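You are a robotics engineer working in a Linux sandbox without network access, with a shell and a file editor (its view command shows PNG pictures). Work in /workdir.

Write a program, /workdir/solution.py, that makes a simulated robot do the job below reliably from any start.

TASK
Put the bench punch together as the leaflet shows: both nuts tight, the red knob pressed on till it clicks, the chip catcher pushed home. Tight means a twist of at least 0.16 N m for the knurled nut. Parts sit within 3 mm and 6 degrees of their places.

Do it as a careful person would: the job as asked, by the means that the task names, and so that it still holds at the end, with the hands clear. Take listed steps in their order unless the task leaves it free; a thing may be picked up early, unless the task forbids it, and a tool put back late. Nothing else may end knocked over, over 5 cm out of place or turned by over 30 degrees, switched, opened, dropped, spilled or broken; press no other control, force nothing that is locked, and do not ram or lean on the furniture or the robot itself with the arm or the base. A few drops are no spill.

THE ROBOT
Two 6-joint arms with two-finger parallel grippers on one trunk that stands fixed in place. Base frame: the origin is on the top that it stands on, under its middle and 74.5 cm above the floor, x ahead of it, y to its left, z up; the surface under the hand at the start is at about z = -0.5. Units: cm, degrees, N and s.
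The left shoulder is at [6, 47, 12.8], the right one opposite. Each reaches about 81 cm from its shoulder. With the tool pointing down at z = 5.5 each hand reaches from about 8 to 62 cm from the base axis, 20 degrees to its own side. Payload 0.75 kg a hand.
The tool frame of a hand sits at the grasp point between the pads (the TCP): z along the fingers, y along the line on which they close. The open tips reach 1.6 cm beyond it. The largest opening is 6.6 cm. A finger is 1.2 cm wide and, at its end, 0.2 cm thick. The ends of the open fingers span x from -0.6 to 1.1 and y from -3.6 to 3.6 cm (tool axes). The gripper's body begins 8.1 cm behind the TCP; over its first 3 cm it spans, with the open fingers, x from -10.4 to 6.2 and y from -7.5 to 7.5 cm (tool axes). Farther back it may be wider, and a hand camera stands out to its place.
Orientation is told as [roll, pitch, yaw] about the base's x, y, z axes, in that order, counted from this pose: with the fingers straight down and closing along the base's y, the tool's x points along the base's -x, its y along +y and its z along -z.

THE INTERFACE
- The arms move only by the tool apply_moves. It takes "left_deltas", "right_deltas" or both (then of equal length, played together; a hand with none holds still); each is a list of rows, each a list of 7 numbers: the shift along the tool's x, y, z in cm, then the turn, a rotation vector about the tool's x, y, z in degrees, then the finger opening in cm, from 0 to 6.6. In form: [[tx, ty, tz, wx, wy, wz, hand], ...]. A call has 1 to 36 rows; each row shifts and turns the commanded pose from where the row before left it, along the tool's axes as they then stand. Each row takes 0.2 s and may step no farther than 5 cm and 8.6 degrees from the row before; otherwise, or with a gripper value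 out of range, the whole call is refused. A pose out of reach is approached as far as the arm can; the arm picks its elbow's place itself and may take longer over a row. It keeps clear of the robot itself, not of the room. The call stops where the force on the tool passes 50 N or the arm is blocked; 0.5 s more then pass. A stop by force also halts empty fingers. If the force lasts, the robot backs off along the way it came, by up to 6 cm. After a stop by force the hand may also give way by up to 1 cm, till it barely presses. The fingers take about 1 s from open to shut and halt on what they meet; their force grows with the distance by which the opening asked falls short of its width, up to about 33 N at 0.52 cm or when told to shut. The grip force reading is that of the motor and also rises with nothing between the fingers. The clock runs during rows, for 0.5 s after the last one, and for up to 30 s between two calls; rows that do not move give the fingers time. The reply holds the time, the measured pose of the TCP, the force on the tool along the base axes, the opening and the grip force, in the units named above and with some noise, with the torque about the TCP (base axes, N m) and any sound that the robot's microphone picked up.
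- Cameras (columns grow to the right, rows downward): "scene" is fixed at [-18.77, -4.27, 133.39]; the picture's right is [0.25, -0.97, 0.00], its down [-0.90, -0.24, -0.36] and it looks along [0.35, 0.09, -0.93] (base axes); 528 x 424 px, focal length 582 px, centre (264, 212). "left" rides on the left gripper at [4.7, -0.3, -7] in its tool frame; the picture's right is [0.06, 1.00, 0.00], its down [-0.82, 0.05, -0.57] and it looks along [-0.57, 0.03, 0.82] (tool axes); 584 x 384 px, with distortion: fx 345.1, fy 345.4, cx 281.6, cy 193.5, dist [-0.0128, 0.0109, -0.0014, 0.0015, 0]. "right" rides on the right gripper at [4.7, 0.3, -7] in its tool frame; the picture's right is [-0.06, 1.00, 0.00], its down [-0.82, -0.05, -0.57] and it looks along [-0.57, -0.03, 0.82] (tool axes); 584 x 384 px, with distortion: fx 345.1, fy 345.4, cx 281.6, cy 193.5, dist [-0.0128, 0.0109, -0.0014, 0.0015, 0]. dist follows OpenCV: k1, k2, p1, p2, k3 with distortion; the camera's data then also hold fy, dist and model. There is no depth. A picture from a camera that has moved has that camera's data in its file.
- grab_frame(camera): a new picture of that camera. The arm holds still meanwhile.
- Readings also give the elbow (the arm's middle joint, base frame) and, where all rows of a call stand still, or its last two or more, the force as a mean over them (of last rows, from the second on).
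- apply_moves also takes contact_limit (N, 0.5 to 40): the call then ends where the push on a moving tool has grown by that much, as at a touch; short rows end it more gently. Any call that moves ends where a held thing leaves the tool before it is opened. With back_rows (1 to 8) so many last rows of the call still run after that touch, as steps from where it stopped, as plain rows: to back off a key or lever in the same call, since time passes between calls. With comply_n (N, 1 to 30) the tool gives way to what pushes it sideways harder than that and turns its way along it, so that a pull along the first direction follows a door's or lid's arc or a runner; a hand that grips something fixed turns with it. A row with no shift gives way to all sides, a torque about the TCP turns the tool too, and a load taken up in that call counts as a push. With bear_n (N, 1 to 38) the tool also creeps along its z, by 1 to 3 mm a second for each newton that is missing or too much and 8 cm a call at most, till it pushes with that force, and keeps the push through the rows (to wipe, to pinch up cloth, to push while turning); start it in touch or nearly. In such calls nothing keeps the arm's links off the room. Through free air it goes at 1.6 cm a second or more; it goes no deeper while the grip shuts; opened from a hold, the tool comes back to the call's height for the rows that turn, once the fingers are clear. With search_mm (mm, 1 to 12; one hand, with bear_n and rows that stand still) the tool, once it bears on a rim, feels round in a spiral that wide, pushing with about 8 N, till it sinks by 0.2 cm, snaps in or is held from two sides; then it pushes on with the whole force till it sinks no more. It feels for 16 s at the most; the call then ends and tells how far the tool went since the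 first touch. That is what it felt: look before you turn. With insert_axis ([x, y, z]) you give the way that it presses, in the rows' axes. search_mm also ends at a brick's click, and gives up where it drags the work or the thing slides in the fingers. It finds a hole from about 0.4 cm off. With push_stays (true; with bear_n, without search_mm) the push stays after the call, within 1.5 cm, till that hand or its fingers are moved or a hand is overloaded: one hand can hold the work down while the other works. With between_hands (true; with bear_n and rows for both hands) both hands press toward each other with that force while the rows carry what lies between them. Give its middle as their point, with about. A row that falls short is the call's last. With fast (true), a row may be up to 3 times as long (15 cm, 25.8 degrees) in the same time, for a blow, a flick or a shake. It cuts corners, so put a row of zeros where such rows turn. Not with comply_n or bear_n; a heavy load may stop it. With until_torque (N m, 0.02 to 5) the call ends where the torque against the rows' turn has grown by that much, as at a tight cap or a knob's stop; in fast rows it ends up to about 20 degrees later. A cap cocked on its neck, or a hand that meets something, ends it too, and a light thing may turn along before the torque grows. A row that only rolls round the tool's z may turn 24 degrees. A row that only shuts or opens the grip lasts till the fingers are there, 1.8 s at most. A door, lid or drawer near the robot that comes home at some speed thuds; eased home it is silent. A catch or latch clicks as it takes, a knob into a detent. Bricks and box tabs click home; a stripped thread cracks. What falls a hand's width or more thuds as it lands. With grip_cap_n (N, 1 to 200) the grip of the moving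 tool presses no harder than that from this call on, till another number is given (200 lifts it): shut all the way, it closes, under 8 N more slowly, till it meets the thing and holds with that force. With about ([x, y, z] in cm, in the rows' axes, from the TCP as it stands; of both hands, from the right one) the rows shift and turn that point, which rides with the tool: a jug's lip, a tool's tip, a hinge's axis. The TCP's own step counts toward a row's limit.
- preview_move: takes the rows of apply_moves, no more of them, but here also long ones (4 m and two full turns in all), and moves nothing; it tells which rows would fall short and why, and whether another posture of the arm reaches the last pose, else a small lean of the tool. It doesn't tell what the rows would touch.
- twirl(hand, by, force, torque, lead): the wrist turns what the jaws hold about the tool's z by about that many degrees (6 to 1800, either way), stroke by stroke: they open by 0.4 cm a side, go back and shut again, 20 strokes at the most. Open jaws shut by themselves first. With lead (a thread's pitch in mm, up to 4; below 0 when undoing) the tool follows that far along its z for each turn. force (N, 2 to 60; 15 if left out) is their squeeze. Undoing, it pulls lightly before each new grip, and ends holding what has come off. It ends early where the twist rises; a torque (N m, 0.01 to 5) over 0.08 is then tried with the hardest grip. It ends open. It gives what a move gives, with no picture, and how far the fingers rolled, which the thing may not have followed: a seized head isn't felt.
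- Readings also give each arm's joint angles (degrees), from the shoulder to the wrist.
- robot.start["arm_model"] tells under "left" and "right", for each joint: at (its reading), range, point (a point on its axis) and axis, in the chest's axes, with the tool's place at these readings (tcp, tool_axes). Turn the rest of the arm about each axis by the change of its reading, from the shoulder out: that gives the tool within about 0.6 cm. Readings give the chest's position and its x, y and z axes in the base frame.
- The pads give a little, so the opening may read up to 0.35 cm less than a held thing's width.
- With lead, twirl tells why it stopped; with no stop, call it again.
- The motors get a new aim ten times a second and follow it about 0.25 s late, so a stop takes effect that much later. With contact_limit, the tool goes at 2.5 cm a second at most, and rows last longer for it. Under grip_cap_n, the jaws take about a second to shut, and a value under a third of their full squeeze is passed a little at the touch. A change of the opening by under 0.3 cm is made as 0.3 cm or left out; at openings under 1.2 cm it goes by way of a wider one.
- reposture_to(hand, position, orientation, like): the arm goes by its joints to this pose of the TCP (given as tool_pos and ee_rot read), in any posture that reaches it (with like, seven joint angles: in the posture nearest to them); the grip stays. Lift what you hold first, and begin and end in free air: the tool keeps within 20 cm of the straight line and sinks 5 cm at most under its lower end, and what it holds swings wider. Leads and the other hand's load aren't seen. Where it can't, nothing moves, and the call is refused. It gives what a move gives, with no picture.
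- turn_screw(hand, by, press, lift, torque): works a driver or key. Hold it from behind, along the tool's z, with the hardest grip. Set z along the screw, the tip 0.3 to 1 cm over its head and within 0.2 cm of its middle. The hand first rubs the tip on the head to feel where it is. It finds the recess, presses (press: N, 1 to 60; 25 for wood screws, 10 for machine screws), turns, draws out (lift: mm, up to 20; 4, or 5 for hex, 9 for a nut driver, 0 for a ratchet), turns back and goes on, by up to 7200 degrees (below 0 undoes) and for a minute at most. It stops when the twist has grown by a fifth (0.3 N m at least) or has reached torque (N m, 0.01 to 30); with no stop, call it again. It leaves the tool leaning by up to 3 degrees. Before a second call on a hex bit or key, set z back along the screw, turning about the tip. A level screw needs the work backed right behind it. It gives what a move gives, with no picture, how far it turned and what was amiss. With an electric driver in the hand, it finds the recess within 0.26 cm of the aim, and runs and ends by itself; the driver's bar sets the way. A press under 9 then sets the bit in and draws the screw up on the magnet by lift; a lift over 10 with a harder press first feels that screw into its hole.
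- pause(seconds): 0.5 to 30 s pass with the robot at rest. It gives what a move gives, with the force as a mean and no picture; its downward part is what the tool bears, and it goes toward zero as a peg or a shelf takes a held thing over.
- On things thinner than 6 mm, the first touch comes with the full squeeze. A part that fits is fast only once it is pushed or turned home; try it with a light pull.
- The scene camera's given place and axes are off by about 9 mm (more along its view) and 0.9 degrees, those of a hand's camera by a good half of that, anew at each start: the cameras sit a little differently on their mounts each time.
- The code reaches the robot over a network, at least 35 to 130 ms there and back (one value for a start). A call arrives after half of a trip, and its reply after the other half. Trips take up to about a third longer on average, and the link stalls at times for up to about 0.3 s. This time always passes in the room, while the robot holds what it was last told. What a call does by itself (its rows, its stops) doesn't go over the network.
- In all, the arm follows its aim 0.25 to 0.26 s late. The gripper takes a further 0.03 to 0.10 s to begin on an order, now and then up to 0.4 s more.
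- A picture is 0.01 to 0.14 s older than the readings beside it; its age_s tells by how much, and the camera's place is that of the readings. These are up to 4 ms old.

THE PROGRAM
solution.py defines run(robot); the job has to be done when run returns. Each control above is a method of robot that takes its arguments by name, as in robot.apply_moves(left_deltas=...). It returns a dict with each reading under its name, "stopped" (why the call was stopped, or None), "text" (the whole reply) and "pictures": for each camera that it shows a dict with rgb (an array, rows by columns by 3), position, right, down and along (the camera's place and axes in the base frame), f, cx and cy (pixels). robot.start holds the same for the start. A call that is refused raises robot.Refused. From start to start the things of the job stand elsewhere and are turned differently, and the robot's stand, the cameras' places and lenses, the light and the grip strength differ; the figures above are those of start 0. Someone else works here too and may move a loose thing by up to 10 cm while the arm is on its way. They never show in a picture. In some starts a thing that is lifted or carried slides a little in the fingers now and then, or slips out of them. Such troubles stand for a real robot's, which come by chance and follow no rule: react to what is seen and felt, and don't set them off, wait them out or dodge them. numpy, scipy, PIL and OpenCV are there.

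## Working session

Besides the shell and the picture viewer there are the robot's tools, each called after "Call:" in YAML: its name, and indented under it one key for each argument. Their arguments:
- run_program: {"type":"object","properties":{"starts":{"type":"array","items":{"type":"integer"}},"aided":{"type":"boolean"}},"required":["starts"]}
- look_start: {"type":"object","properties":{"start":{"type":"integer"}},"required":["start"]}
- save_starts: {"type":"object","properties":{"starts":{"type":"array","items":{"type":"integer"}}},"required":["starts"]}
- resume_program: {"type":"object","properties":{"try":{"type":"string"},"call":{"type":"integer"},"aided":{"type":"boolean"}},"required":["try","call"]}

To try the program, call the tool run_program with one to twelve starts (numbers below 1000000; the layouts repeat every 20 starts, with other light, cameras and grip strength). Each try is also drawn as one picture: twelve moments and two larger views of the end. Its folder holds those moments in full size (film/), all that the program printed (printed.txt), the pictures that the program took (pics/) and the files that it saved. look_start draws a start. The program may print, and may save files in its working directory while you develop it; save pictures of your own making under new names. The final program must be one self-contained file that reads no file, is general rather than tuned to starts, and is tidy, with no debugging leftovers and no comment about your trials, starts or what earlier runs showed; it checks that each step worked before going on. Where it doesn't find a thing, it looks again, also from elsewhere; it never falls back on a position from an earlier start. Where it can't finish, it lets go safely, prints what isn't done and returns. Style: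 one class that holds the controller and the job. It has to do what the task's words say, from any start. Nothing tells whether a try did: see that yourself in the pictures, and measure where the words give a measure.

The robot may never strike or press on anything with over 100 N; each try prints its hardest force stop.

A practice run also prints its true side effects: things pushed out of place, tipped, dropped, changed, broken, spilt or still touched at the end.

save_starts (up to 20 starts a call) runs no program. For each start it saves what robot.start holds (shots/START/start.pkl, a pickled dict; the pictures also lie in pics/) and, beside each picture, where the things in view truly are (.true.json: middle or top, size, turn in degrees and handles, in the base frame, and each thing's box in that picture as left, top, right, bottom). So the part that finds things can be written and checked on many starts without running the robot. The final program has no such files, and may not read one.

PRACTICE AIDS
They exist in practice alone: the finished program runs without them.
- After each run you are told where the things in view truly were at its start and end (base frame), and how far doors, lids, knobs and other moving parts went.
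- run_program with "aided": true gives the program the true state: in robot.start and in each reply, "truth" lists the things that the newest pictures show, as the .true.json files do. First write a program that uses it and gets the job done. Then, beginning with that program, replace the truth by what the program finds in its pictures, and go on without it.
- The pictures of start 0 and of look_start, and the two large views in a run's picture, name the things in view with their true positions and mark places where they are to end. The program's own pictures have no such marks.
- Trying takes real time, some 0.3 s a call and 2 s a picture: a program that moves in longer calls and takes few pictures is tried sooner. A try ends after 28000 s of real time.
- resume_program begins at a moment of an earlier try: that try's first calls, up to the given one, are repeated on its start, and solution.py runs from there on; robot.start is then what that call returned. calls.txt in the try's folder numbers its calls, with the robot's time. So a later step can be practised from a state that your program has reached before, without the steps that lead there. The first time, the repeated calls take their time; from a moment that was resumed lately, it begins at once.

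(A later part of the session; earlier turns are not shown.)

```bash
cd /workdir && cat src/g_see.py
```

```text
    # ------------------------------------------------------------------------ looking

    def look(self, hand):
        picture = self.robot.grab_frame(camera=hand.name)["pictures"][hand.name]
        view = make_view(picture)
        view.hand, view.read = hand, inverse(hand.chain, camera_pose(picture) @ hand.told_mount)
        view.load = self.load_of(hand)
        if view.read is None:
            view.read = hand.read
        mask_fingers(view, hand.finger_mount, hand.width)
        return view

    def camera(self, view):
        """The pose of the bench in a view's camera frame."""
        if view.hand is None:
            return view.fixed
        return view.hand.mount @ inv(forward(view.hand.chain, view.read + view.hand.offsets))

    def stance(self, hand, point, lean, roll, spin):
        """An orientation of the tool at a point: leaning away from the shoulder and sideways, spun about itself."""
        return turn(EZ, heading(point - hand.chain.shoulder)) @ turn(EX, roll) @ turn(EY, 180 - lean) @ turn(EZ, spin)

    def effort(self, hand, joints):
        return np.abs(joints - self.joints(hand)).max() / 100

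    def look_at(self, hand, point, distance, cost, ignore=()):
        """Take a picture of a point from the free place with the least cost(line of sight, tool pose).

        If there is none at this distance, it is tried from farther off.
        """
        options, lens = [], inv(hand.mount)
        for angles in itertools.product((-10, 5, 20, 35, 50), (-20, 0, 20), range(-160, 161, 20)):
            pose = self.stance(hand, point, *angles)
            pose = shift(point - apply(pose @ lens, EZ * distance)) @ pose
            joints, price = self.solve(hand, pose), cost((pose @ lens)[:3, 2], pose)
            if joints is not None and price < np.inf:
                options.append((price + self.effort(hand, joints), joints, pose @ lens))
        for _, joints, eye in sorted(options, key=lambda option: option[0]):
            sight_line = point + np.outer(np.arange(2.5, distance, 0.5), -eye[:3, 2])
            if (self.room_at(sight_line, ignore).min() > 0.3
                    and self.clearances(hand, [joints], hand.width, self.load_of(hand)).min() > TRAVEL_GAP
                    and self.route(hand, joints) is not None and not self.fouls_stand(hand, joints, OPEN)):
                self.travel(hand, joints)
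                return [self.look(hand)]
        return self.look_at(hand, point, distance + 5, cost, ignore) if distance < 25 else []

    def fit(self, thing, views, pose, spread, reaches=(8, 5, 3, 2, 2), pivot=None):
        """Fit a thing to the views; spread counts along the axes of the pivot, or else along the thing's own."""
        pivot, sightings = pose if pivot is None else pivot, []
        for view in views:
            camera = self.camera(view)
            view.blockers = [(other, inv(camera @ other.pose)) for other in self.things if other.pose is not None]
            if view.load:
                view.blockers.append((view.load[0], inv(view.hand.mount @ view.load[1])))
            sightings.append((view, thing, camera, inv(pivot) @ pose))
            if thing is self.base:
                sightings += [(view, rider, camera, inv(pivot) @ pose @ STEPS[rider.step].seat)
                              for rider in self.fitted()]
        found = fit_pose(pivot, sightings, spread, reaches)
        found.kind, found.pose = thing.kind, found.pose @ inv(pivot) @ pose
        found.merit = (found.count * (1 - 0.4 / max(found.share, 0.01)) * thing.shape.spacing
                       * (1 + 0.4 * (thing.kind == "spring")))
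        return found

    def match(self, shape, views, poses, offsets, blur, detail=70):
        """Try each pose at all offsets; returns (score, pose at its best offset) with the best first."""
        cameras, ranking = [self.camera(view) for view in views], []
        for pose in poses:
            sums, counts = np.zeros((2, len(offsets)))
            for view, camera in zip(views, cameras):
                placed, steps = camera @ pose, offsets @ camera[:3, :3].T
                middles = apply(placed, shape.middle) + steps
                ahead = np.all(np.abs(middles[:, :2]) < middles[:, 2:] * [0.85, 0.6] + norm(shape.high - shape.middle),
                               axis=1)
                if not ahead.any():
                    continue
                points, tangents = outline(shape, apply(inv(placed), -steps[ahead].mean(0)))
                if len(points):
                    chosen = np.linspace(0, len(points) - 1, detail).astype(int)
                    fits, seen = match_shifts(view, apply(placed, points[chosen]), tangents[chosen] @ placed[:3, :3].T,
                                              steps[ahead], blur)
                    sums[ahead] += fits
                    counts[ahead] += seen
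            scores = sums / (counts + 0.5 * detail * np.sqrt(len(views)) + 1)
            ranking.append((scores.max(), shift(offsets[scores.argmax()]) @ pose))
        return sorted(ranking, key=lambda entry: -entry[0])

    # ------------------------------------------------------------------------ calibration

    def calibrate_mount(self, hand):
        """Find where the camera really sits from the fingers in its picture."""
        fingers, view = finger_edges(hand.width), make_view(self.robot.start["pictures"][hand.name])
        told, offsets = hand.told_mount, lattice(span(1.6, 0.08), span(1.6, 0.08), span(2.4, 0.2))
        fits, _ = match_shifts(view, apply(told, fingers.shape.points[::3]),
                               fingers.shape.tangents[::3] @ told[:3, :3].T, offsets, 2.5)
        hand.mount = hand.finger_mount = fit_pose(shift(offsets[fits.argmax()]) @ told,
                                                  [(view, fingers, np.eye(4), np.eye(4))], [0.4] * 3 + [0.3] * 3).pose

    def sight(self, thing, view, guesses, reaches=(10, 6, 4, 3, 2, 2)):
        """Note where one picture shows a fixture, as a clue to the errors of the joints' readings."""
        self.sightings = [old for old in self.sightings if old.read is not view.read or old.thing is not thing]
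        found = max((self.fit(thing, [view], guess, [1.5] * 3 + [4] * 3, reaches) for guess in guesses),
                    key=lambda fit: fit.count * fit.share)
        if found.share > 0.45 and found.count > 70:
            noise = found.covariance + np.diag([0.05] * 3 + [0.15] * 3) ** 2
            self.sightings.append(Record(thing=thing, hand=view.hand, read=view.read, seen=self.camera(view) @ found.pose,
                                         whiten=inv(np.linalg.cholesky(noise))))
            if thing.pose is None:
                thing.pose = self.on_table(found.pose)

    def adjust(self):
        """Solve for the joint offsets, camera mounts, table height and fixture poses that explain all sightings."""
        fixtures = self.all_of(*FIXTURES)
        spread = np.r_[np.tile([2.0] * 6 + [0.05] * 3 + [0.3] * 3, 2), 1.0, [100.0] * 3 * len(fixtures)]
        for tolerance in (100, 30, 10, 4, 4, 4):
            strayed = np.hstack([np.r_[hand.offsets, to_twist(inv(hand.finger_mount) @ hand.mount)] for hand in self.hands]
                                + [self.table + 0.5, np.zeros(3 * len(fixtures))])
            slopes, gaps = [np.diag(1 / spread)], [-strayed / spread]
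            for sighting in self.sightings:
                hand, pose = sighting.hand, sighting.thing.pose
                *frames, tool = link_frames(hand.chain, sighting.read + hand.offsets)
                slope = np.zeros((6, len(spread)))
                arm, place = 12 * (hand is self.hands[1]), 25 + 3 * FIXTURES.index(sighting.thing.kind)
                for joint, (link, axis) in enumerate(zip(frames, JOINT_AXES)):
                    slope[:, arm + joint] = -adjoint(inv(pose) @ link)[:, 3 + axis]
                slope[:, arm + 6:arm + 12] = adjoint(inv(pose) @ tool)
                slope[[2, 0, 1, 5], [24, place, place + 1, place + 2]] = 1
                gap = sighting.whiten @ to_twist(inv(hand.mount @ inv(tool) @ pose) @ sighting.seen)
                sighting.error = norm(gap)
                weight = (1 + (sighting.error / tolerance) ** 2) ** -0.5
                slopes.append(weight * sighting.whiten @ slope)
                gaps.append(weight * gap)
            step = np.linalg.lstsq(np.vstack(slopes), np.hstack(gaps), rcond=None)[0]
            for hand, change in zip(self.hands, step[:24].reshape(2, 12)):
                hand.offsets, hand.mount = hand.offsets + change[:6], hand.mount @ from_twist(change[6:])
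            self.table += step[24]
            for thing, (x, y, yaw) in zip(fixtures, step[25:].reshape(-1, 3)):
                if thing.pose is not None:
                    thing.pose = thing.pose @ from_twist([x, y, step[24], 0, 0, yaw])

    def calibrate_arm(self, hand):
        """Look at the base from many sides and learn from it how far the joints are from their readings."""
        base, middle, views = self.base, np.array([28, 0, self.table]), []
        for distance, *angles in ((38, 25, 0, 150), (29, 20, 20, 100), (30, 5, 0, 40), (34, 5, -20, -20),
                                  (26, 25, 20, -80), (24, 40, -15, -150)):
            point = middle if base.pose is None else apply(base.pose, EZ * DECK_Z)
            wish = self.stance(hand, point, *np.multiply(angles, (1, -SIDES[hand.name], -SIDES[hand.name])))
            for view in self.look_at(hand, point, distance, lambda _, pose: 9 * norm((pose - wish)[:3, :3]), [base]):
                if base.pose is None:
                    poses, reach = [shift(middle) @ turn(EZ, yaw) for yaw in range(0, 360, 5)], 16
                else:
                    poses, reach = [base.pose @ turn(EZ, yaw) for yaw in span(12, 4)], 6
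                ranking = self.match(base.shape, [view], poses, lattice(span(reach, 0.5), span(reach, 0.5)), 3, 200)
                self.sight(base, view, [pose for _, pose in ranking[:reach // 2]])
                self.adjust()
                views.append(view)
        if base.pose is None:
            raise RuntimeError("the base was not found")
        for view in views:
            self.sight(base, view, [base.pose], (5, 3, 2, 2))
        self.adjust()
        log("calibrated", hand.name, hand.offsets, self.table, np.array([s.error for s in self.sightings]))  #dbg
        return views

    # ------------------------------------------------------------------------ finding things

    def floor_at(self, points):
        """The height of what lies under each point: the table, a board, the base or a flat part."""
        heights = np.full(len(points), self.table)
        for thing in self.all_of(*FIXTURES, *FLAT):
            if thing.pose is not None:
                local = apply(inv(thing.pose), np.c_[points[:, :2], heights])[:, :2]
                for box in thing.shape.boxes:
                    inside = np.all((local > box[:2, 0]) & (local < box[:2, 1]), axis=1)
                    top = local @ thing.pose[2, :2] + thing.pose[2, 2] * box[2, 1] + thing.pose[2, 3]
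                    heights = np.where(inside, np.maximum(heights, top), heights)
        return heights

    def views_of(self, point, views, most):
        """The views that show a point best: near, and with its surroundings in the picture."""
        ranking = []
        for view in views:
            local = apply(self.camera(view), point + lattice(span(1.5, 1.5), span(1.5, 1.5)))
            view.blockers = [(thing, inv(self.camera(view) @ thing.pose))
                             for thing in self.all_of("base", "leaflet") if thing.pose is not None]
            ranking.append((in_sight(view, local).mean() ** 2 / norm(local[4]), view))
        return [view for worth, view in sorted(ranking, key=lambda entry: -entry[0])[:most] if worth > 0.008]

    def warmth(self, points, views):
        """How much redder than blue the views show each point: near 1 for yellow and red, 0 for grey."""
        sums, counts = np.zeros((2, len(points)))
        for view in views:
            local, view.blockers = apply(self.camera(view), points), []
            red, _, blue = np.float32(sample(view.rgb, project(view, local))).T
            seen = in_sight(view, local)
            sums, counts = sums + seen * (red - blue) / (red + 10), counts + seen
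        return sums / np.maximum(counts, 1)

    def find_leaflet(self, views):
        """Find the leaflet, and with it the wall at its back, so that the arms keep clear of both."""
        leaflet, wall = self.all_of("leaflet", "wall")
        poses = [turn(EZ, yaw - 90) @ turn(EX, 61) for yaw in span(30, 2)]
        offsets = lattice(np.arange(32, 66, 0.6), span(36, 0.6), [self.table + 0.4])
        best = max((self.fit(leaflet, views, pose, [0.5] * 3 + [1] * 3)
                    for _, pose in self.match(leaflet.shape, views, poses, offsets, 4, 150)[:5]), key=lambda fit: fit.merit)
        log("leaflet", best.share, best.merit, best.pose[:3, 3])  #dbg
        if best.merit > max(20, leaflet.merit):
            leaflet.pose, leaflet.merit = best.pose, best.merit
            wall.pose = self.on_table(best.pose @ shift(leaflet.shape.high * EY)) @ shift(0, 5, 0)

    def strange_edges(self, view, opaque):
        """For each pixel: direction and curl of the edges that no known thing explains, and whether the bench shows."""
        camera, view.blockers = self.camera(view), []
        known = [thing for thing in self.things if thing.pose is not None]
        rows, columns = np.indices(view.free.shape)[:, 2::4, 2::4]
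        rays = np.c_[columns.ravel(), rows.ravel(), np.ones(rows.size)] @ inv(view.lens).T * 90
        clear = np.uint8(apply(inv(camera), unit(rays) * 46)[:, 2] < self.table)
        for thing in [Record(kind="stand", shape=STAND, pose=np.eye(4))] + known:
            if thing.kind in ("stand", "leaflet", *opaque):
                back = inv(camera @ thing.pose)
                clear[hidden_by(thing.shape, apply(back, rays), back[:3, 3], 1.5 if thing.kind == "leaflet" else 0.35)] = 0
        free = view.free * cv2.resize(clear.reshape(rows.shape), view.free.shape[::-1])
        edges = np.float32(edge_field(view, 0)) * free[..., None]
        for thing in known:
            for pixel in visible_edges(view, thing, camera @ thing.pose)[1]:
                cv2.circle(edges, np.round(pixel).astype(int).tolist(), 5, (0, 0), -1)
        strength = norm(edges, axis=2, keepdims=True)
        spread = cv2.GaussianBlur(np.dstack([edges, strength]) * strength ** 2 / 1e4, (0, 0), 9)
        curl = spread[..., 2] - norm(spread[..., :2], axis=2)
        return np.dstack([cv2.GaussianBlur(edges, (0, 0), 5) * 12, (curl - np.median(curl)) * free, free])

    def overviews(self, views, heights, opaque=SOLID):
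        """The strange edges of all views merged as if seen from far above, once for each height over the table."""
        downward = frame(np.c_[-EY, -EX, -EZ], [30, 0, 1000 + self.table])
        lens, totals = np.array([[4000, 0, 240], [0, 4000, 128], [0, 0, 1.0]]), np.zeros((len(heights), 256, 480, 4))
        for view in views:
            edges, link = self.strange_edges(view, opaque), self.camera(view) @ downward
            spin = heading([link[0, 0] + link[1, 1], link[1, 0] - link[0, 1]])
            edges[..., :2] = edges[..., :2] @ turn(EZ, 2 * spin)[:2, :2]
            for total, height in zip(totals, heights):
                warp = view.lens @ (link[:3, :3] @ inv(lens) * (1000 - height) + np.outer(link[:3, 3], EZ))
                total += cv2.warpPerspective(edges, warp, (480, 256), flags=cv2.WARP_INVERSE_MAP)
        rows, columns = np.indices((256, 480)).reshape(2, -1)
        points = apply(downward, np.c_[columns, rows, np.ones(len(rows))] @ inv(lens).T * 1000)
        return [Record(hand=None, fixed=inv(downward), lens=lens, points=points,
                       fields={1: np.int16(np.dstack([2 * mean[..., :2] * (mean[..., 3:] > 0), np.ones((256, 480))]))},
                       density=cv2.GaussianBlur(mean[..., 2], (0, 0), 1.5).ravel())
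                for mean in totals / (totals[..., 3:] + 0.7)]

    def settle_flat(self, thing, views, pose):
        """The best fit of a board or a flat part near a pose; a part may lean on something."""
        free, views = thing.kind in FLAT, self.views_of(pose[:3, 3], views, 6)
        offsets = lattice(span(2.4, 0.3), span(1.2, 0.3), span(1.2 * free, 0.3)) @ pose[:3, :3].T
        poses = [pose @ about(thing.shape.middle, turn(EX, roll) @ turn(EY, pitch))
                 for roll in span(30 * free, 10) for pitch in span(4 * free, 4)]
        guesses = [pose] + [guess for _, guess in self.match(thing.shape, views, poses, offsets, 3, 100)[:3]]
        spread = [1] * 3 + [0.2 + 6 * free] * 2 + [4]
        best = max((self.fit(thing, views, guess, spread) for guess in guesses), key=lambda fit: fit.merit)
        if thing.kind == "catcher":
            guesses = [best.pose @ shift(nudge) @ about(1.135 * EY, turn(EZ, yaw))
                       for yaw in (0, 180) for nudge in (0 * EZ, *0.2 * np.eye(3), *-0.2 * np.eye(3))]
            best = max((self.fit(thing, views, guess, spread, (4, 3, 2, 2)) for guess in guesses), key=lambda fit: fit.merit)
        return best

    def find_flat(self, thing, views):
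        """Search the views for a board or a flat part, anywhere and turned any way."""
        thing.pose, top, ranking, fits = None, np.median(thing.shape.boxes[:1 + 3 * (thing.kind == "catcher"), 2, 1]), [], []
        lifts = np.array([0.0] if thing.kind in BOARDS else [0, 0.8, 1.7])
        turns = [turn(EZ, yaw) for yaw in range(0, 180 if thing.kind in ("bar", "guide") else 360, 3)]
        offsets = lattice(np.arange(8, 58, 0.7), span(56, 0.7), [self.table])
        if thing.kind in FLAT:
            offsets = offsets[(self.warmth(offsets + 2 * EZ, views) > 0.4) == (thing.kind == "bar")]
        for lift, overview in zip(lifts, self.overviews(views, lifts + top)):
            ranking += self.match(thing.shape, [overview], turns, offsets + lift * EZ, 1, 80)
        while ranking and len(fits) < 6:
            _, pose = max(ranking, key=lambda entry: entry[0])
            ranking = [entry for entry in ranking if norm((entry[1] - pose)[:2] * [10, 0, 0, 1]) > 1.5]
            fits.append(self.settle_flat(thing, views, pose))
            fits[-1].merit *= fits[-1].pose[2, 3] > self.table - 0.4
        best = max(fits, key=lambda fit: fit.merit)
        log("flat", thing.kind, best.share, np.array([f.merit for f in fits]), best.pose[:3, 3])  #dbg
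        if best.merit > 10:
            thing.pose = best.pose

    def identify(self, views, spot):
        """The best fit of any round part still to be fitted, lying in any way, to what the views show at a spot."""
        views, fits = self.views_of(spot, views, 4), []
        if not views:
            return None
        floors = np.unique(np.round(self.floor_at(spot + lattice(span(1.6, 0.8), span(1.6, 0.8))), 1))[:3]
        blur = 2 if norm(apply(self.camera(views[0]), spot)) > 20 else 3
        for kind in sorted({step.kind for step in self.open_steps()} & set(ROUND)):
            part, steps = make_thing(kind), span(1.6, 0.2) * (1.5 if kind == "knob" else 1)
            offsets = lattice(spot[0] + steps, spot[1] + steps, floors)
            poses = [resting(part.shape, turn(EZ, 360 * i / count) @ turn(EY, tilt))
                     for tilt, count in RESTS[kind] for i in range(count)]
            for _, pose in self.match(part.shape, views, poses, offsets, blur, 48)[:4]:
                fits.append(self.fit(part, views, pose, [0.5] * 3 + [10, 10, 0.01], (6, 4, 3, 2, 2)))
                (likeness, _), = self.match(GRAINS[kind], views, [fits[-1].pose], np.zeros((1, 3)), 2, 200)
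                fits[-1].merit *= np.clip((likeness - 0.08) / 0.14, 0, 1)
        return max(fits, key=lambda fit: fit.merit - 3 * (self.missing(fit.kind) <= 0), default=None)

    def gather(self, views, opaque=SOLID):
        """Add to the known things the round parts that the views show where edges curl for no known reason."""
        tried = [np.zeros(3)]
        for _ in range(4):
            overviews = self.overviews(views, (0.8, 1.8, 3.0) if opaque is SOLID else (1.8, 4.0, 6.5), opaque)
            points, density = overviews[0].points, np.max([overview.density for overview in overviews], axis=0)
            density *= (points[:, 0] > 1) & (cdist(points, tried).min(1) > 1.3)
            for _ in range(7):
                if density.max() < 1.2 or all(self.sure_of(kind) for kind in ROUND):
                    return
                tried.append(points[density.argmax()])
                found = self.identify(views, np.r_[tried[-1][:2], self.floor_at(tried[-1][None]) + 1])
                log("spot", density.max(), tried[-1][:2], found and (found.kind, round(found.merit), round(float(found.share), 2)))  #dbg
                density *= norm(points - tried[-1], axis=1) > 3.2
                if found and found.merit > SURE / 2:
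                    self.note(make_thing(found.kind, found.pose, found.merit))

    def sure_of(self, kind):
        """Whether all parts of a kind have been seen beyond doubt."""
        return sum(part.merit > SURE for part in self.all_of(kind)) >= sum(step.kind == kind for step in STEPS)

    def note(self, part):
        """Keep a newly seen round part in mind; of two that would fill the same room, the surer one stays."""
        core = 0.8 * part.shape.points + 0.2 * part.shape.middle
        rivals = [other for other in self.all_of(*ROUND) if other.pose is not None and other is not part
                  and distance_to(other.shape, apply(inv(other.pose) @ part.pose, core)).min() < 0]
        if all(rival.merit < part.merit for rival in rivals):
            self.forget(part, *rivals)
            self.things.append(part)

    def forget(self, *parts):
        self.things = [thing for thing in self.things if not any(thing is part for part in parts)]

    def survey(self, hand, places, facing=0):
        """Pictures from above of the places (x, y), if need be with the camera facing a given way along x."""
        self.park(self.other(hand))
        hand.opening = OPEN
        return [view for x, y in places for view in self.look_at(
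            hand, np.array([x, y, self.table]), 29, lambda sight, _: 6 * abs(sight[2] + 0.9) - 4 * facing * sight[0],
            self.all_of(*BOARDS, *SOLID))]

    def learn_bench(self):
        """Calibrate both arms and find out where everything lies."""
        views = []
        for hand in self.hands:
            self.calibrate_mount(hand)
        for hand in self.hands:
            self.park(self.other(hand))
            self.find_leaflet(self.calibrate_arm(hand))
            views += self.survey(hand, SURVEY * [1, SIDES[hand.name]])
        for view in views:
            self.sight(self.base, view, [self.base.pose])
        self.adjust()
        for kind in ("parts board", "bar", "catcher", "bar board", "guide"):
            self.find_flat(self.all_of(kind)[0], views)
        for reaches in ((10, 6, 4, 3, 2, 2), (4, 3, 2)):
            for board in self.lying(*BOARDS):
                board.pose = self.on_table(board.pose)
                for view in views:
                    self.sight(board, view, [board.pose], reaches)
            self.adjust()
        for part in self.lying(*FLAT):
            part.pose = self.fit(part, self.views_of(part.pose[:3, 3], views, 5), part.pose, [0.5] * 3 + [3] * 3).pose
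        log("bench", self.hands[0].offsets, self.hands[1].offsets, self.table, self.base.pose[:2, 3], heading(self.base.pose[:, 0]))  #dbg
        self.sightings = []
        self.gather(views)

    def lying(self, *kinds):
        """The things of these kinds that lie loose at a known place."""
        return [thing for thing in self.all_of(*kinds) if thing.pose is not None and thing.step is None]

    def fitted(self):
        return [thing for thing in self.things if thing.step is not None]

    def on_table(self, pose):
        return shift(pose[:2, 3], self.table) @ turn(EZ, heading(pose[:3, 0]))

    def nearer_hand(self, point):
        return min(self.hands,
                   key=lambda hand: norm(hand.chain.shoulder - point) + 0.5 * norm(self.tool(hand)[:3, 3] - point))

    def close_view(self, hand, part, views):
        """One more picture of a part from near by, from a side that the views do not show yet."""
        def cost(sight, _):
            alike = np.array([sight @ inv(self.camera(view))[:3, 2] for view in views])
            return np.inf if np.any(alike > 0.97) else 3 * abs(sight[2] + 0.75) + 5 * np.maximum(alike - 0.7, 0).sum()

        self.park(self.other(hand))
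        hand.opening = OPEN
        return self.look_at(hand, middle_of(part), 24 if part.kind in FLAT else 15, cost, [part])

    def inspect(self, part):
        """Look at a loose part until it is plain what it is and how it lies; False if it is not there."""
        spot, pose, kind, views, found = middle_of(part), part.pose, part.kind, [], None
        for count in range(1, 5):
            views += self.close_view(self.nearer_hand(spot), part, views)
            if count > 1:
                part.pose = None
                found = self.settle_flat(part, views, pose) if kind in FLAT else self.identify(views, spot)
                part.pose = pose
                if found and (found.merit > 11 or found.merit < count):
                    break
        log("inspect", kind, len(views), *((found.kind, found.share, found.merit, "tilt", angle_between(found.pose[:3, 2], EZ), found.pose[:3, 3], (found.pose - pose)[:3, 3]) if found else ()))  #dbg
        if not found or found.merit < 5:
            self.lose(part, spot)
            return False
        part.kind, part.shape, part.pose = found.kind, SHAPES[found.kind], found.pose
        part.merit = SURE * (found.merit > 11) + 1.6 * found.merit
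        if kind in ROUND:
            self.note(part)
        return part.kind == kind

    def lose(self, part, spot):
        self.last_seen[part.kind], part.pose, part.step = spot, None, None
        if part.kind in ROUND:
            self.forget(part)

    def missing(self, kind):
        """How many of the parts of a kind that are still to be fitted lie at no known place."""
        return sum(step.kind == kind for step in self.open_steps()) - len(self.lying(kind))

    def comb(self, kind, views):
        """Forget parts that the views show to be gone, search them for a missing one, and look closer at doubtful ones."""
        for part in self.lying(*ROUND):
            if self.fit(part, self.views_of(middle_of(part), views, 4), part.pose, [0.3] * 3 + [3, 3, 0.01]).merit < -5:
                self.lose(part, middle_of(part))
        if kind in FLAT:
            return self.find_flat(self.all_of(kind)[0], views)
        for opaque in (SOLID, ROUND):
            if self.missing(kind) > 0:
                self.gather(views, opaque)
                self.clear_doubts(kind)

    def clear_doubts(self, kind):
        for part in self.lying(*ROUND):
            if kind in ROUND and part.merit <= SURE and self.missing(kind) > 0:
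                self.inspect(part)

    def search(self, kind):
        """Look for a missing part: around where it was last seen, among the doubtful things, then everywhere."""
        spot = self.last_seen.pop(kind, None)
        if spot is not None and self.missing(kind) > 0:
            self.comb(kind, self.survey(self.nearer_hand(spot), spot[:2] + [(0, 0), (-7, -7), (-7, 7), (7, 7), (7, -7)]))
        if not self.lying(kind):
            self.clear_doubts(kind)
        for facing in (1, -1):
            if not self.lying(kind):
                self.comb(kind, [view for hand in self.hands
                                 for view in self.survey(hand, WIDE_SURVEY * [1, SIDES[hand.name]], facing)])
        if not self.lying(kind):
            raise RuntimeError("no %s was found" % kind)

    def track_base(self, views, reach=1.5):
        """Follow the base, which slides easily; returns its pose as these views show it."""
        base, steps = self.base, span(reach, 0.08 + reach / 40)
        parts = [(base.shape, 0 * EZ)] + [(part.shape, STEPS[part.step].seat[:3, 3]) for part in self.fitted()]
        punch = make_shape(boxes=np.vstack([shape.boxes + place[:, None] for shape, place in parts]),
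                           rods=np.vstack([shape.rods + [x, y, 0, z, z] for shape, (x, y, z) in parts]))
        poses = [base.pose @ turn(EZ, yaw) for yaw in span(4 * reach, 1.5 + reach / 24)]
        guesses = [pose for _, pose in self.match(punch, views, poses, lattice(steps, steps), 3, 400)[:2 + int(reach / 3)]]
        stayed, *moved = [self.fit(base, views, guess, [0.15, 0.15, 0.06, 0.3, 0.3, 0.5]) for guess in [base.pose] + guesses]
        found = max(moved + [stayed], key=lambda fit: max(1.15 * fit.merit + 3, 11) if fit is stayed else fit.merit)
        log("  base", found.share, found.count, found is stayed, to_twist(inv(base.pose) @ found.pose))  #dbg
        if found.merit < -6:
            raise RuntimeError("the base is not where it was")
        if found.merit < 2:
            return base.pose
        base.pose = self.on_table(found.pose)
        for part in self.fitted():
            part.pose = base.pose @ STEPS[part.step].seat
        return found.pose
```

```bash
cd /workdir && cat src/f_move.py; cat build.py; cat dev/x_drag.py; cat dev/x_full.py; ls dev; cat dev/dbg.py
```

```text
class PunchAssembler:
    """Drives both arms and puts the bench punch together."""

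    def __init__(self, robot):
        self.robot, self.cause, self.home = robot, None, None
        self.troubles = (RuntimeError, LookupError, ValueError, robot.Refused)
        self.hands = [Record(name=name, chain=make_chain(robot.start, name), offsets=np.zeros(6), play=-SAG,
                             sag=SAG, opening=OPEN, held=None, tried=[], bound_for=[]) for name in SIDES]
        self.things = [make_thing(kind) for kind in SHAPES if kind not in ROUND]
        self.base = self.all_of("base")[0]
        self.sightings, self.last_seen, self.heard = [], {}, ""
        self.table = -0.5
        self.take_readings(robot.start)
        for hand in self.hands:
            hand.aim = hand.read.copy()
            hand.told_mount = inv(camera_pose(robot.start["pictures"][hand.name])) @ forward(hand.chain, hand.read)
            hand.mount = hand.finger_mount = hand.told_mount

    def all_of(self, *kinds):
        return [thing for thing in self.things if thing.kind in kinds]

    # ------------------------------------------------------------------------ talking to the robot

    def take_readings(self, reply):
        self.reply = reply
        self.heard += str(reply.get("heard", ""))
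        for hand in self.hands:
            rotation = Rotation.from_euler("xyz", reply[hand.name + "_ee_rot"], degrees=True).as_matrix()
            joints = np.array(reply[hand.name + "_joint angles"])[hand.chain.used] * hand.chain.signs
            finer = inverse(hand.chain, frame(rotation, reply[hand.name + "_tool_pos"]) @ FINGERS_DOWN)
            hand.read = finer if finer is not None and np.abs(finer - joints).max() < 2 else joints
            hand.width = reply[hand.name + "_width"]

    def joints(self, hand):
        return hand.read + hand.offsets

    def tool(self, hand):
        return forward(hand.chain, self.joints(hand))

    def other(self, hand):
        return self.hands[self.hands[0] is hand]

    def rows_through(self, hand, aims):
        """Rows that lead through the aims, which are joint angles as the motors count them."""
        pose, rows = forward(hand.chain, hand.aim), []
        for aim in aims:
            goal = forward(hand.chain, aim)
            step = to_twist(inv(pose) @ goal)
            widest = 23.5 if norm(step[:5]) < 1e-7 else 8.4
            for left in range(int(max(norm(step[:3]) / 4.8, norm(step[3:]) / widest)) + 1, 0, -1):
                following = blend(pose, goal, 1 / left)
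                rows.append([*np.round(to_twist(inv(pose) @ following), 6).tolist(), float(hand.opening)])
                pose = following
            hand.play, hand.aim = np.clip(hand.play + aim - hand.aim, -FRICTION_LAG, FRICTION_LAG), np.array(aim)
        return rows

    def send(self, hand, aims, touching=False, brace=None, **options):
        """Take an arm through its aims, and the other one meanwhile to the aim brace; False if they were stopped.

        A joint lags its aim by its play within the friction, which follows from the aims, and by its sag under
        weight, which is learned from every move in free air. A stop takes the strain off both arms.
        """
        rows, partner = self.rows_through(hand, aims), self.other(hand)
        moves = {hand.name + "_deltas": rows}
        if brace is not None:
            moves[partner.name + "_deltas"] = self.rows_through(
                partner, [*np.linspace(partner.aim, brace, len(rows))[1:], brace])
        for first in range(0, len(rows), 36):
            batch = {name: deltas[first:first + 36] for name, deltas in moves.items()}
            self.take_readings(self.robot.apply_moves(**batch, **options))
            if self.reply["stopped"] or "out of reach" in self.reply["text"]:
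                for arm in self.hands if self.reply["stopped"] else [hand]:
                    arm.aim, arm.sag, arm.play = arm.read.copy(), SAG, -SAG
                return False
        if not touching:
            hand.sag = hand.aim - hand.read - hand.play
        return True

    def set_opening(self, hand, opening):
        hand.opening = float(np.clip(opening, 0, OPEN))
        self.send(hand, [hand.aim] * 2)

    # ------------------------------------------------------------------------ reach and clearance

    def solve(self, hand, pose):
        """Joint angles for a pose of the tool, or None unless it lies comfortably within reach."""
        joints = inverse(hand.chain, pose)
        if joints is None or joints[2] < 30 or joints[4] < 12 or abs(joints[3]) > 110:
            return None
        read = joints - hand.offsets
        return joints if np.all((read > hand.chain.limits[:, 0] + 4) & (read < hand.chain.limits[:, 1] - 4)) else None

    def arm_spheres(self, hand, joints, spheres):
        frames = link_frames(hand.chain, joints)
        links = [frames[a][:3, 3] + share * (frames[a + 1][:3, 3] - frames[a][:3, 3])
                 for a, share in ((2, 0.8), (2, 0.6), (2, 0.4), (2, 0.2), (2, 0))]
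        return np.vstack([apply(frames[-1], spheres[:, :3]), links]), np.r_[spheres[:, 3], [4.0] * len(links)]

    def clearances(self, hand, path, opening, load=None, ignore=()):
        """For each set of joint angles, the room around each sphere of the arm and of a load (thing, grip)."""
        spheres = gripper_spheres(opening, inv(hand.mount)[:3, 3])
        if load:
            points = load[0].shape.points
            points = apply(load[1], points[::1 + len(points) // 90])
            spheres = np.vstack([spheres, np.c_[points, np.zeros(len(points))]])
        placed = [self.arm_spheres(hand, joints, spheres) for joints in path]
        centres, radii = np.vstack([centre for centre, _ in placed]), placed[0][1]
        room = np.minimum(centres[:, 2] - self.table, self.room_at(centres, ignore))
        partner = self.other(hand)
        for joints in [self.joints(partner), *partner.bound_for]:
            others, sizes = self.arm_spheres(partner, joints, gripper_spheres(partner.width, inv(partner.mount)[:3, 3]))
            room = np.minimum(room, (cdist(centres, others) - sizes).min(1) - ARM_GAP)
        return room.reshape(len(path), -1) - radii

    def room_at(self, points, ignore=()):
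        """Distance from points to the robot's stand and all things known to lie about."""
        room = distance_to(STAND, points)
        for thing in self.things:
            if thing.pose is not None and not any(thing is skipped for skipped in ignore):
                local = apply(inv(thing.pose), points)
                near = np.all((local > thing.shape.low - 8) & (local < thing.shape.high + 8), axis=1)
                if near.any():
                    room[near] = np.minimum(room[near], distance_to(thing.shape, local[near]))
        return room

    def fouls_stand(self, hand, joints, opening):
        """Whether the robot would stop short of a posture so as to keep clear of its own body."""
        centres, radii = self.arm_spheres(hand, joints, gripper_spheres(opening, inv(hand.mount)[:3, 3]))
        if (distance_to(STAND, centres) - radii).min() > 4:
            return False
        poses = [forward(hand.chain, aim)
                 for aim in np.linspace(hand.aim, joints - hand.offsets + [0, 0, 0.7, 0, -0.7, 0], 6)]
        rows = [[*to_twist(inv(a) @ b).tolist(), float(min(opening, OPEN))] for a, b in zip(poses, poses[1:])]
        return " %d (row" % len(rows) in self.robot.preview_move(**{hand.name + "_deltas": rows})["text"]

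    def load_of(self, hand):
        return (hand.held, hand.grip) if hand.held else None

    # ------------------------------------------------------------------------ moving

    def raised(self, hand, joints, height):
        """Joint angles with the tool at least so high above the table, drawn in where the reach needs it."""
        pose = forward(hand.chain, joints)
        rise = self.table + height - pose[2, 3]
        if rise <= 0:
            return joints
        inward = unit((hand.chain.shoulder - pose[:3, 3]) * [1, 1, 0])
        for pull in (0, 0.15, 0.3, 0.5):
            higher = self.solve(hand, shift(rise * (EZ + pull * inward)) @ pose)
            if higher is not None and np.abs(higher - joints).max() < 90:
                return higher
        return joints - np.eye(6)[1] * rise / max(norm(pose[:3, 3] - hand.chain.shoulder), 30) / DEG

    def drawn_back(self, hand, joints, distance):
        """Joint angles with the tool drawn back along its fingers, where the reach allows it."""
        behind = self.solve(hand, forward(hand.chain, joints) @ shift(0, 0, -distance))
        return behind if behind is not None and np.abs(behind - joints).max() < 45 else joints

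    def leg(self, hand, a, b, pace):
        """Joint angles from a to b in rows of at most about pace cm, easing in and out."""
        ends = [forward(hand.chain, joints)[:3, 3] for joints in (a, (a + b) / 2, b)]
        length = max(norm(np.diff(ends, axis=0), axis=1).sum(), 0.4 * np.abs(b - a).max())
        shares = np.linspace(0, 1, int(1.3 * length / pace + np.sqrt(length / pace)) + 2)[1:]
        return [a + (b - a) * (share - 0.8 * np.sin(2 * np.pi * share) / (2 * np.pi)) for share in shares]

    def route(self, hand, goal):
        """Corner points of the lowest way to the goal that keeps clear of everything, or None."""
        start, best = self.joints(hand), (-np.inf, None)
        for back, detour, height in sorted(itertools.product((0, 7), range(6), (0, 7, 11, 15, 19, 23, 28)),
                                           key=lambda way: (way[1] > 1, way[0], way[2])):
            first, last = self.drawn_back(hand, start, back), self.drawn_back(hand, goal, back)
            a, b = self.raised(hand, first, height), self.raised(hand, last, height)
            folded = self.raised(hand, (a + b) / 2 + [0, -18, 26, 0, -8, 0], height)
            midway = (a, folded, np.r_[a[:5], b[5]], np.r_[b[:5], a[5]], np.r_[folded[:5], b[5]],
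                      self.parked(hand))[detour]
            corners = [start, first, a, midway, b, last, goal]
            path = [start] + [joints for a, b in zip(corners, corners[1:]) for joints in self.leg(hand, a, b, 2.0)]
            room = self.clearances(hand, path, hand.width, self.load_of(hand)).min(1)
            gone = np.r_[0, np.cumsum(np.abs(np.diff(path, axis=0)).max(1))]
            wanted = np.minimum(TRAVEL_GAP, np.minimum(room[0] + 0.04 * gone, room[-1] + 0.04 * (gone[-1] - gone)) - 0.1)
            spare = (room - wanted).min()
            if spare >= 0:
                return corners
            if np.all(room > np.minimum(wanted - 0.3, 0.9)):
                best = max(best, (spare, corners), key=lambda option: option[0])
        return best[1]

    def travel(self, hand, goal):
        """Take a clear way to the goal. A sag far from the usual means that the robot has shifted its own aim."""
        drift = hand.sag - np.clip(hand.sag, SAG - 0.7, SAG + 0.7)
        hand.aim, hand.sag = hand.aim - drift, hand.sag - drift
        corners = self.route(hand, goal)
        if corners is None:
            raise RuntimeError("no clear way for the %s arm" % hand.name)
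        path = [joints for a, b in zip(corners, corners[1:]) if np.abs(b - a).max() > 1e-6
                for joints in self.leg(hand, a, b, 2.8 if hand.held else 3.8)]
        if path and not self.follow(hand, path):
            raise RuntimeError("the %s arm was stopped on its way" % hand.name)

    def parked(self, hand):
        return np.array([12 * SIDES[hand.name], -22, 105, 0, 90, np.clip(self.joints(hand)[5], -90, 90)])

    def park(self, *hands):
        for hand in hands:
            if np.abs(self.joints(hand) - self.parked(hand))[:3].max() > 5:
                self.travel(hand, self.parked(hand))

    def strain(self, hand, force):
        """How far the soft joints must be aimed beyond where they are for the fingertips to push by a force (N)."""
        wrench = np.r_[force, np.cross(self.tool(hand)[:3, :3] @ PADS, force)] / 100
        return wrench @ jacobian(hand.chain, self.joints(hand)) / STIFFNESS

    def follow(self, hand, path, force=(0, 0, 0), wiggle=0, **options):
        """Take the joints through true angles, allowing for their sag and friction and for a force to push with.

        Meanwhile the wrist may wiggle by some degrees.
        """
        aims, play, last, strain = [], hand.play, self.joints(hand), self.strain(hand, force)
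        for row, joints in enumerate(path, 1 - len(path)):
            way = np.clip((joints - last) / 0.12, -1, 1)
            play = play + way ** 2 * (np.sign(way) * FRICTION_LAG - play)
            last = np.where(np.abs(way) == 1, joints, last)
            aims.append(joints - hand.offsets + hand.sag + play + strain + wiggle * np.sin(row * WIGGLE_RATES))
        return self.send(hand, aims + aims[-1:], **options)

    def reach(self, hand, pose):
        """Joint angles for a pose of the tool, which leans outward about its fingertips if the arm is too short."""
        side = unit(np.cross(pose[:3, 3] - hand.chain.shoulder, EZ))
        for lean in np.arange(0, 25, 0.5):
            joints = inverse(hand.chain, about(apply(pose, PADS), turn(side, lean)) @ pose)
            if joints is not None and joints[2] > 22:
                return joints
        raise RuntimeError("a place is out of the %s arm's reach" % hand.name)

    def glide(self, hand, pose, pace=1.0, **options):
        """Move the tool straight from where it truly is to a pose, by pace cm a row."""
        here = self.tool(hand)
        count = int(norm(to_twist(inv(here) @ pose) * np.repeat([1, 0.1], 3)) / pace) + 1
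        return self.follow(hand, [self.reach(hand, blend(here, pose, (row + 1) / count)) for row in range(count)], **options)

    def sneak(self, hand, pose, away):
        """Come to a pose exactly: from a little way off, with every joint turning one way only, in ever shorter steps."""
        goal, sag = self.reach(hand, pose), hand.sag
        way = goal - self.reach(hand, shift(away) @ pose)
        way = np.where(way < 0, -1, 1) * np.maximum(np.abs(way), RUN_UP)
        self.follow(hand, np.linspace(self.joints(hand), goal - 1.3 * way, 4)[1:])
        for stage, share in enumerate((0.75, 0.3, 0, 0)):
            start = self.joints(hand)
            rest = goal - share * way - start
            if stage == 3 and (self.tool(hand) - pose)[:3, 3] @ unit(away) < 0.13:
                break
            ahead = rest * way <= 0
            lag = np.where(ahead, hand.play, np.sign(way) * FRICTION_LAG) + hand.sag - hand.offsets
            aims = list(np.linspace(start, start + rest * ~ahead, 6)[1:] + lag)
            self.send(hand, aims + aims[-1:], touching=stage == 3)
            if (self.tool(hand) - forward(hand.chain, goal - share * way))[:3, 3] @ unit(away) > 0.8 + share:
                hand.sag = sag
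                self.glide(hand, shift(away) @ self.tool(hand))
                raise RuntimeError("the %s hand met something" % hand.name)
        log("    sneak", stage, apply(self.tool(hand) - pose, PADS), (self.joints(hand) - goal) * np.sign(way))  #dbg

    def roll(self, hand, angle, pace, **options):
        """Turn the wrist alone to an angle, by pace degrees a row."""
        rows = int(abs(angle - hand.aim[5]) / pace) + 1
        return self.send(hand, np.linspace(hand.aim, np.r_[hand.aim[:5], angle], rows + 1)[1:], True, **options)

    def aim_beyond(self, hand, joints, force):
        """The aim at which the fingertips push by a force (N, base axes) once the joints are at the given angles."""
        lag = joints - self.joints(hand) + self.strain(hand, force)
        return hand.read + hand.sag + lag + np.clip(lag, -FRICTION_LAG, FRICTION_LAG)

    def lean(self, hand, aim, **options):
        return self.send(hand, [*np.linspace(hand.aim, aim, 6)[1:], aim], touching=True, **options)

    def bear(self, hand, force):
        """Stay in place and push by a force; False if the fingertips found nothing firm."""
        before = self.tool(hand)
        self.lean(hand, self.aim_beyond(hand, self.joints(hand), force))
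        log("  bear", force, np.array(self.reply[hand.name + "_wrist_force"]), (self.tool(hand) - before)[:3, 3])  #dbg
        return norm((self.tool(hand) - before)[:3, 3]) < 1
"""build.py            -> final solution.py (no debug lines)
   build.py dev [exp]  -> solution.py with logging, run() taken from dev/<exp>.py"""
import sys,glob
def text(dev):
    s=''.join(open(f).read() for f in sorted(glob.glob('/workdir/src/*.py')))
    if dev: return "import os,sys;os.environ['OPENBLAS_NUM_THREADS']='1';sys.path.insert(0,'/workdir/dev');import dbg;from dbg import log;"+s
    return ''.join(l for l in s.splitlines(True) if not l.rstrip().endswith('#dbg'))
if __name__=='__main__':
    dev=len(sys.argv)>1
    s=text(dev)
    if dev: s+='\n\n'+open('/workdir/dev/%s.py'%(sys.argv[2] if len(sys.argv)>2 else 'x_full')).read()
    compile(s,'solution.py','exec');open('/workdir/solution.py','w').write(s);print(len(s.splitlines()),'lines')
import traceback
class Stop(BaseException): pass
def run(robot):
    A=dbg.resume(robot,PunchAssembler,'052_start138',333);A.home=A.base.pose
    old=A.do_step
    def do_step(step):
        if step.number>=7: raise Stop
        old(step)
    A.do_step=do_step
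    try:
        if DRAG:
            p=A.lying('pin')[0];A.park(*A.hands);A.draw_out(p);A.look(A.hands[1]);log('found',A.inspect(p));A.plan(p,STEPS[6]);raise Stop
        A.work()
    except Stop: A.park(*A.hands)
    except Exception: log(traceback.format_exc());print('EXC')
DRAG=0
import traceback
def run(robot):
    robot=dbg.Spy(robot);A=PunchAssembler(robot);dbg._S['A']=A
    try: A.assemble()
    except Exception: log(traceback.format_exc());print('EXC')
__pycache__
ba.py
ba0.py
ba1.py
ba2.py
body.py
cal0.py
dbg.py
err.py
err2.py
fake.py
fing.py
fr.py
fr2.py
fr3.py
helix.py
helix2.py
helix3.py
helix4.py
helix5.py
helix6.py
lg.sh
lib0.py
log.txt
mask.py
meas.py
meas2.py
mk_insp.py
mk_spr.py
moved.py
oh.py
ov.py
path.py
pics.py
prev.py
rg.sh
sub.py
t.py
t_108.py
t_108b.py
t_108c.py
t_108d.py
t_169.py
t_att.py
t_base.py
t_bsh.py
t_cal.py
t_cal2.py
t_calls.py
t_cat.py
t_cramp.py
t_fake.py
t_fin.py
t_fric.py
t_gap.py
t_gat.py
t_grain.py
t_grain2.py
t_grain3.py
t_grip.py
t_help.py
t_id.py
t_insp.py
t_j.py
t_lag.py
t_lat.py
t_mouth.py
t_near.py
t_pics.py
t_pin.py
t_pinst.py
t_pitch.py
t_plan.py
t_push.py
t_reach.py
t_reg.py
t_rel.py
t_route.py
t_sag.py
t_sag2.py
t_see.py
t_seen.py
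t_seen2.py
t_seen3.py
t_spr.py
t_spr2.py
t_spr3.py
t_st.py
t_stand.py
t_stiff.py
t_stiff2.py
t_sur.py
t_tilts.py
t_time.py
t_trk.py
t_trk2.py
t_x.py
v.py
x_aid.py
x_cat.py
x_data.py
x_drag.py
x_feel.py
x_full.py
x_led.py
x_nut.py
x_one.py
x_prev.py
x_rec.py
x_res.py
x_short.py
x_sw.py
import os,pickle,time,numpy as np,cv2
cv2.setNumThreads(1)
_S={'A':None,'n':0}
def fmt(a):
    if isinstance(a,(float,np.floating)): return '%.2f'%a
    if isinstance(a,np.ndarray): return '['+' '.join('%.2f'%x for x in a.ravel())+']'
    return str(a)
def log(*a):
    A=_S['A'];t=A.reply['time'] if A else 0
    line='%4d %5.0f %4.0f '%(_S['n'],t,time.process_time())+' '.join(fmt(x) for x in a)
    if _S.get('echo'): print(line)
    else: open('log.txt','a').write(line+'\n')
def state(A):
    ix=lambda t:None if t is None else [o is t for o in A.things].index(True)
    return dict(table=A.table,things=[{k:v for k,v in vars(t).items() if k not in('shape','views')} for t in A.things],
        hands=[{**{k:v for k,v in vars(h).items() if k not in('held',)},'held':ix(h.held)} for h in A.hands])
def restore(A,s):
    A.table=s['table']
    mk=type(A).__init__.__globals__['make_thing'];A.things=[mk(d['kind']) for d in s['things']];A.base=A.all_of('base')[0]
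    for t,d in zip(A.things,s['things']): vars(t).update(d)
    for h,d in zip(A.hands,s['hands']):
        vars(h).update(d);h.held=None if d['held'] is None else A.things[d['held']]
def keep(A,hand,picture): pass
class Spy:
    """records every call with the controller's state before it"""
    def __init__(s,robot,first=None):
        s.r=robot;s.start=robot.start;s.Refused=robot.Refused;s.truth={}
        s.f=open('calls.pkl','wb');pickle.dump(dict(n=0,name='start',reply=robot.start,first=first),s.f);s.last=robot.start.get('truth')
    def __getattr__(s,name):
        def call(**kw):
            st=pickle.dumps(state(_S['A'])) if _S['A'] else None
            r=getattr(s.r,name)(**kw);_S['n']+=1
            if r.get('truth'): s.last=r['truth']
            q=dict(r);q['pictures']={c:{k:v for k,v in p.items() if k!='rgb'} for c,p in (r.get('pictures') or {}).items()}
            pickle.dump(dict(n=_S['n'],name=name,kw=kw,reply=q,state=st),s.f);s.f.flush()
            extra=[l for l in r['text'].split('\n') if l.strip() and not l.startswith(('left_','right_','chest','time')) and 'joints allow' not in l]
            if name!='grab_frame' and (extra or r['stopped']): log('  >>',name,r['stopped'],' / '.join(extra)[:400])
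            return r
        return call
def calls(d):
    o=[]
    with open(d+'/calls.pkl','rb') as f:
        while True:
            try:o.append(pickle.load(f))
            except Exception:return o
KIND={'bench punch base':'base','chip catcher':'catcher','guide block':'guide','press bar':'bar','die bush':'bush','punch spring':'spring','cutter pin':'pin','knurled nut':'nut','palm knob':'knob','punch parts board':'parts board','punch bar board':'bar board','punch leaflet':'leaflet'}
def resume(robot,cls,run,n):
    """controller as it stood after call n of an earlier run"""
    C=calls('/workdir/runs/'+run);now=robot.start
    first=C[0].get('first') or C[0]['reply']
    spy=Spy(robot,first);spy.start=first;A=cls(spy)
    c=([c for c in C if c['n']==n+1] or C[-1:])[0];restore(A,pickle.loads(c['state']))
    for h,d in zip(A.hands,pickle.loads([c for c in C if c['n']==n][0]['state'])['hands']): h.aim,h.play,h.opening=d['aim'],d['play'],d['opening']
    A.take_readings([c for c in C if c['n']<=n and 'left_tool_pos' in c['reply']][-1]['reply']);_S['A']=A;_S['n']=n
    return A
def truth(A,kind):
    L=getattr(A.robot,'last',None) or [];b=[t for t in L if KIND[t['name']]=='base']
    if not b: return ''
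    a=np.radians(b[0]['yaw']);R=np.array([[np.cos(a),np.sin(a),0],[-np.sin(a),np.cos(a),0],[0,0,1]]);o=np.r_[b[0]['centre'][:2],b[0]['foot_top_z'][0]]
    R=A.base.pose[:3,:3].T
    P=[(R@(t['centre']-o),(t['tilt'],t['yaw'])) for t in L if KIND[t['name']]==kind]
    return 'TRUE '+' '.join(fmt(p)+'t%d y%d'%t for p,t in P if abs(p[0])<14 and abs(p[1])<12)+' base '+fmt(o-A.base.pose[:3,3])
def trace():
    import traceback;return traceback.format_exc()
```

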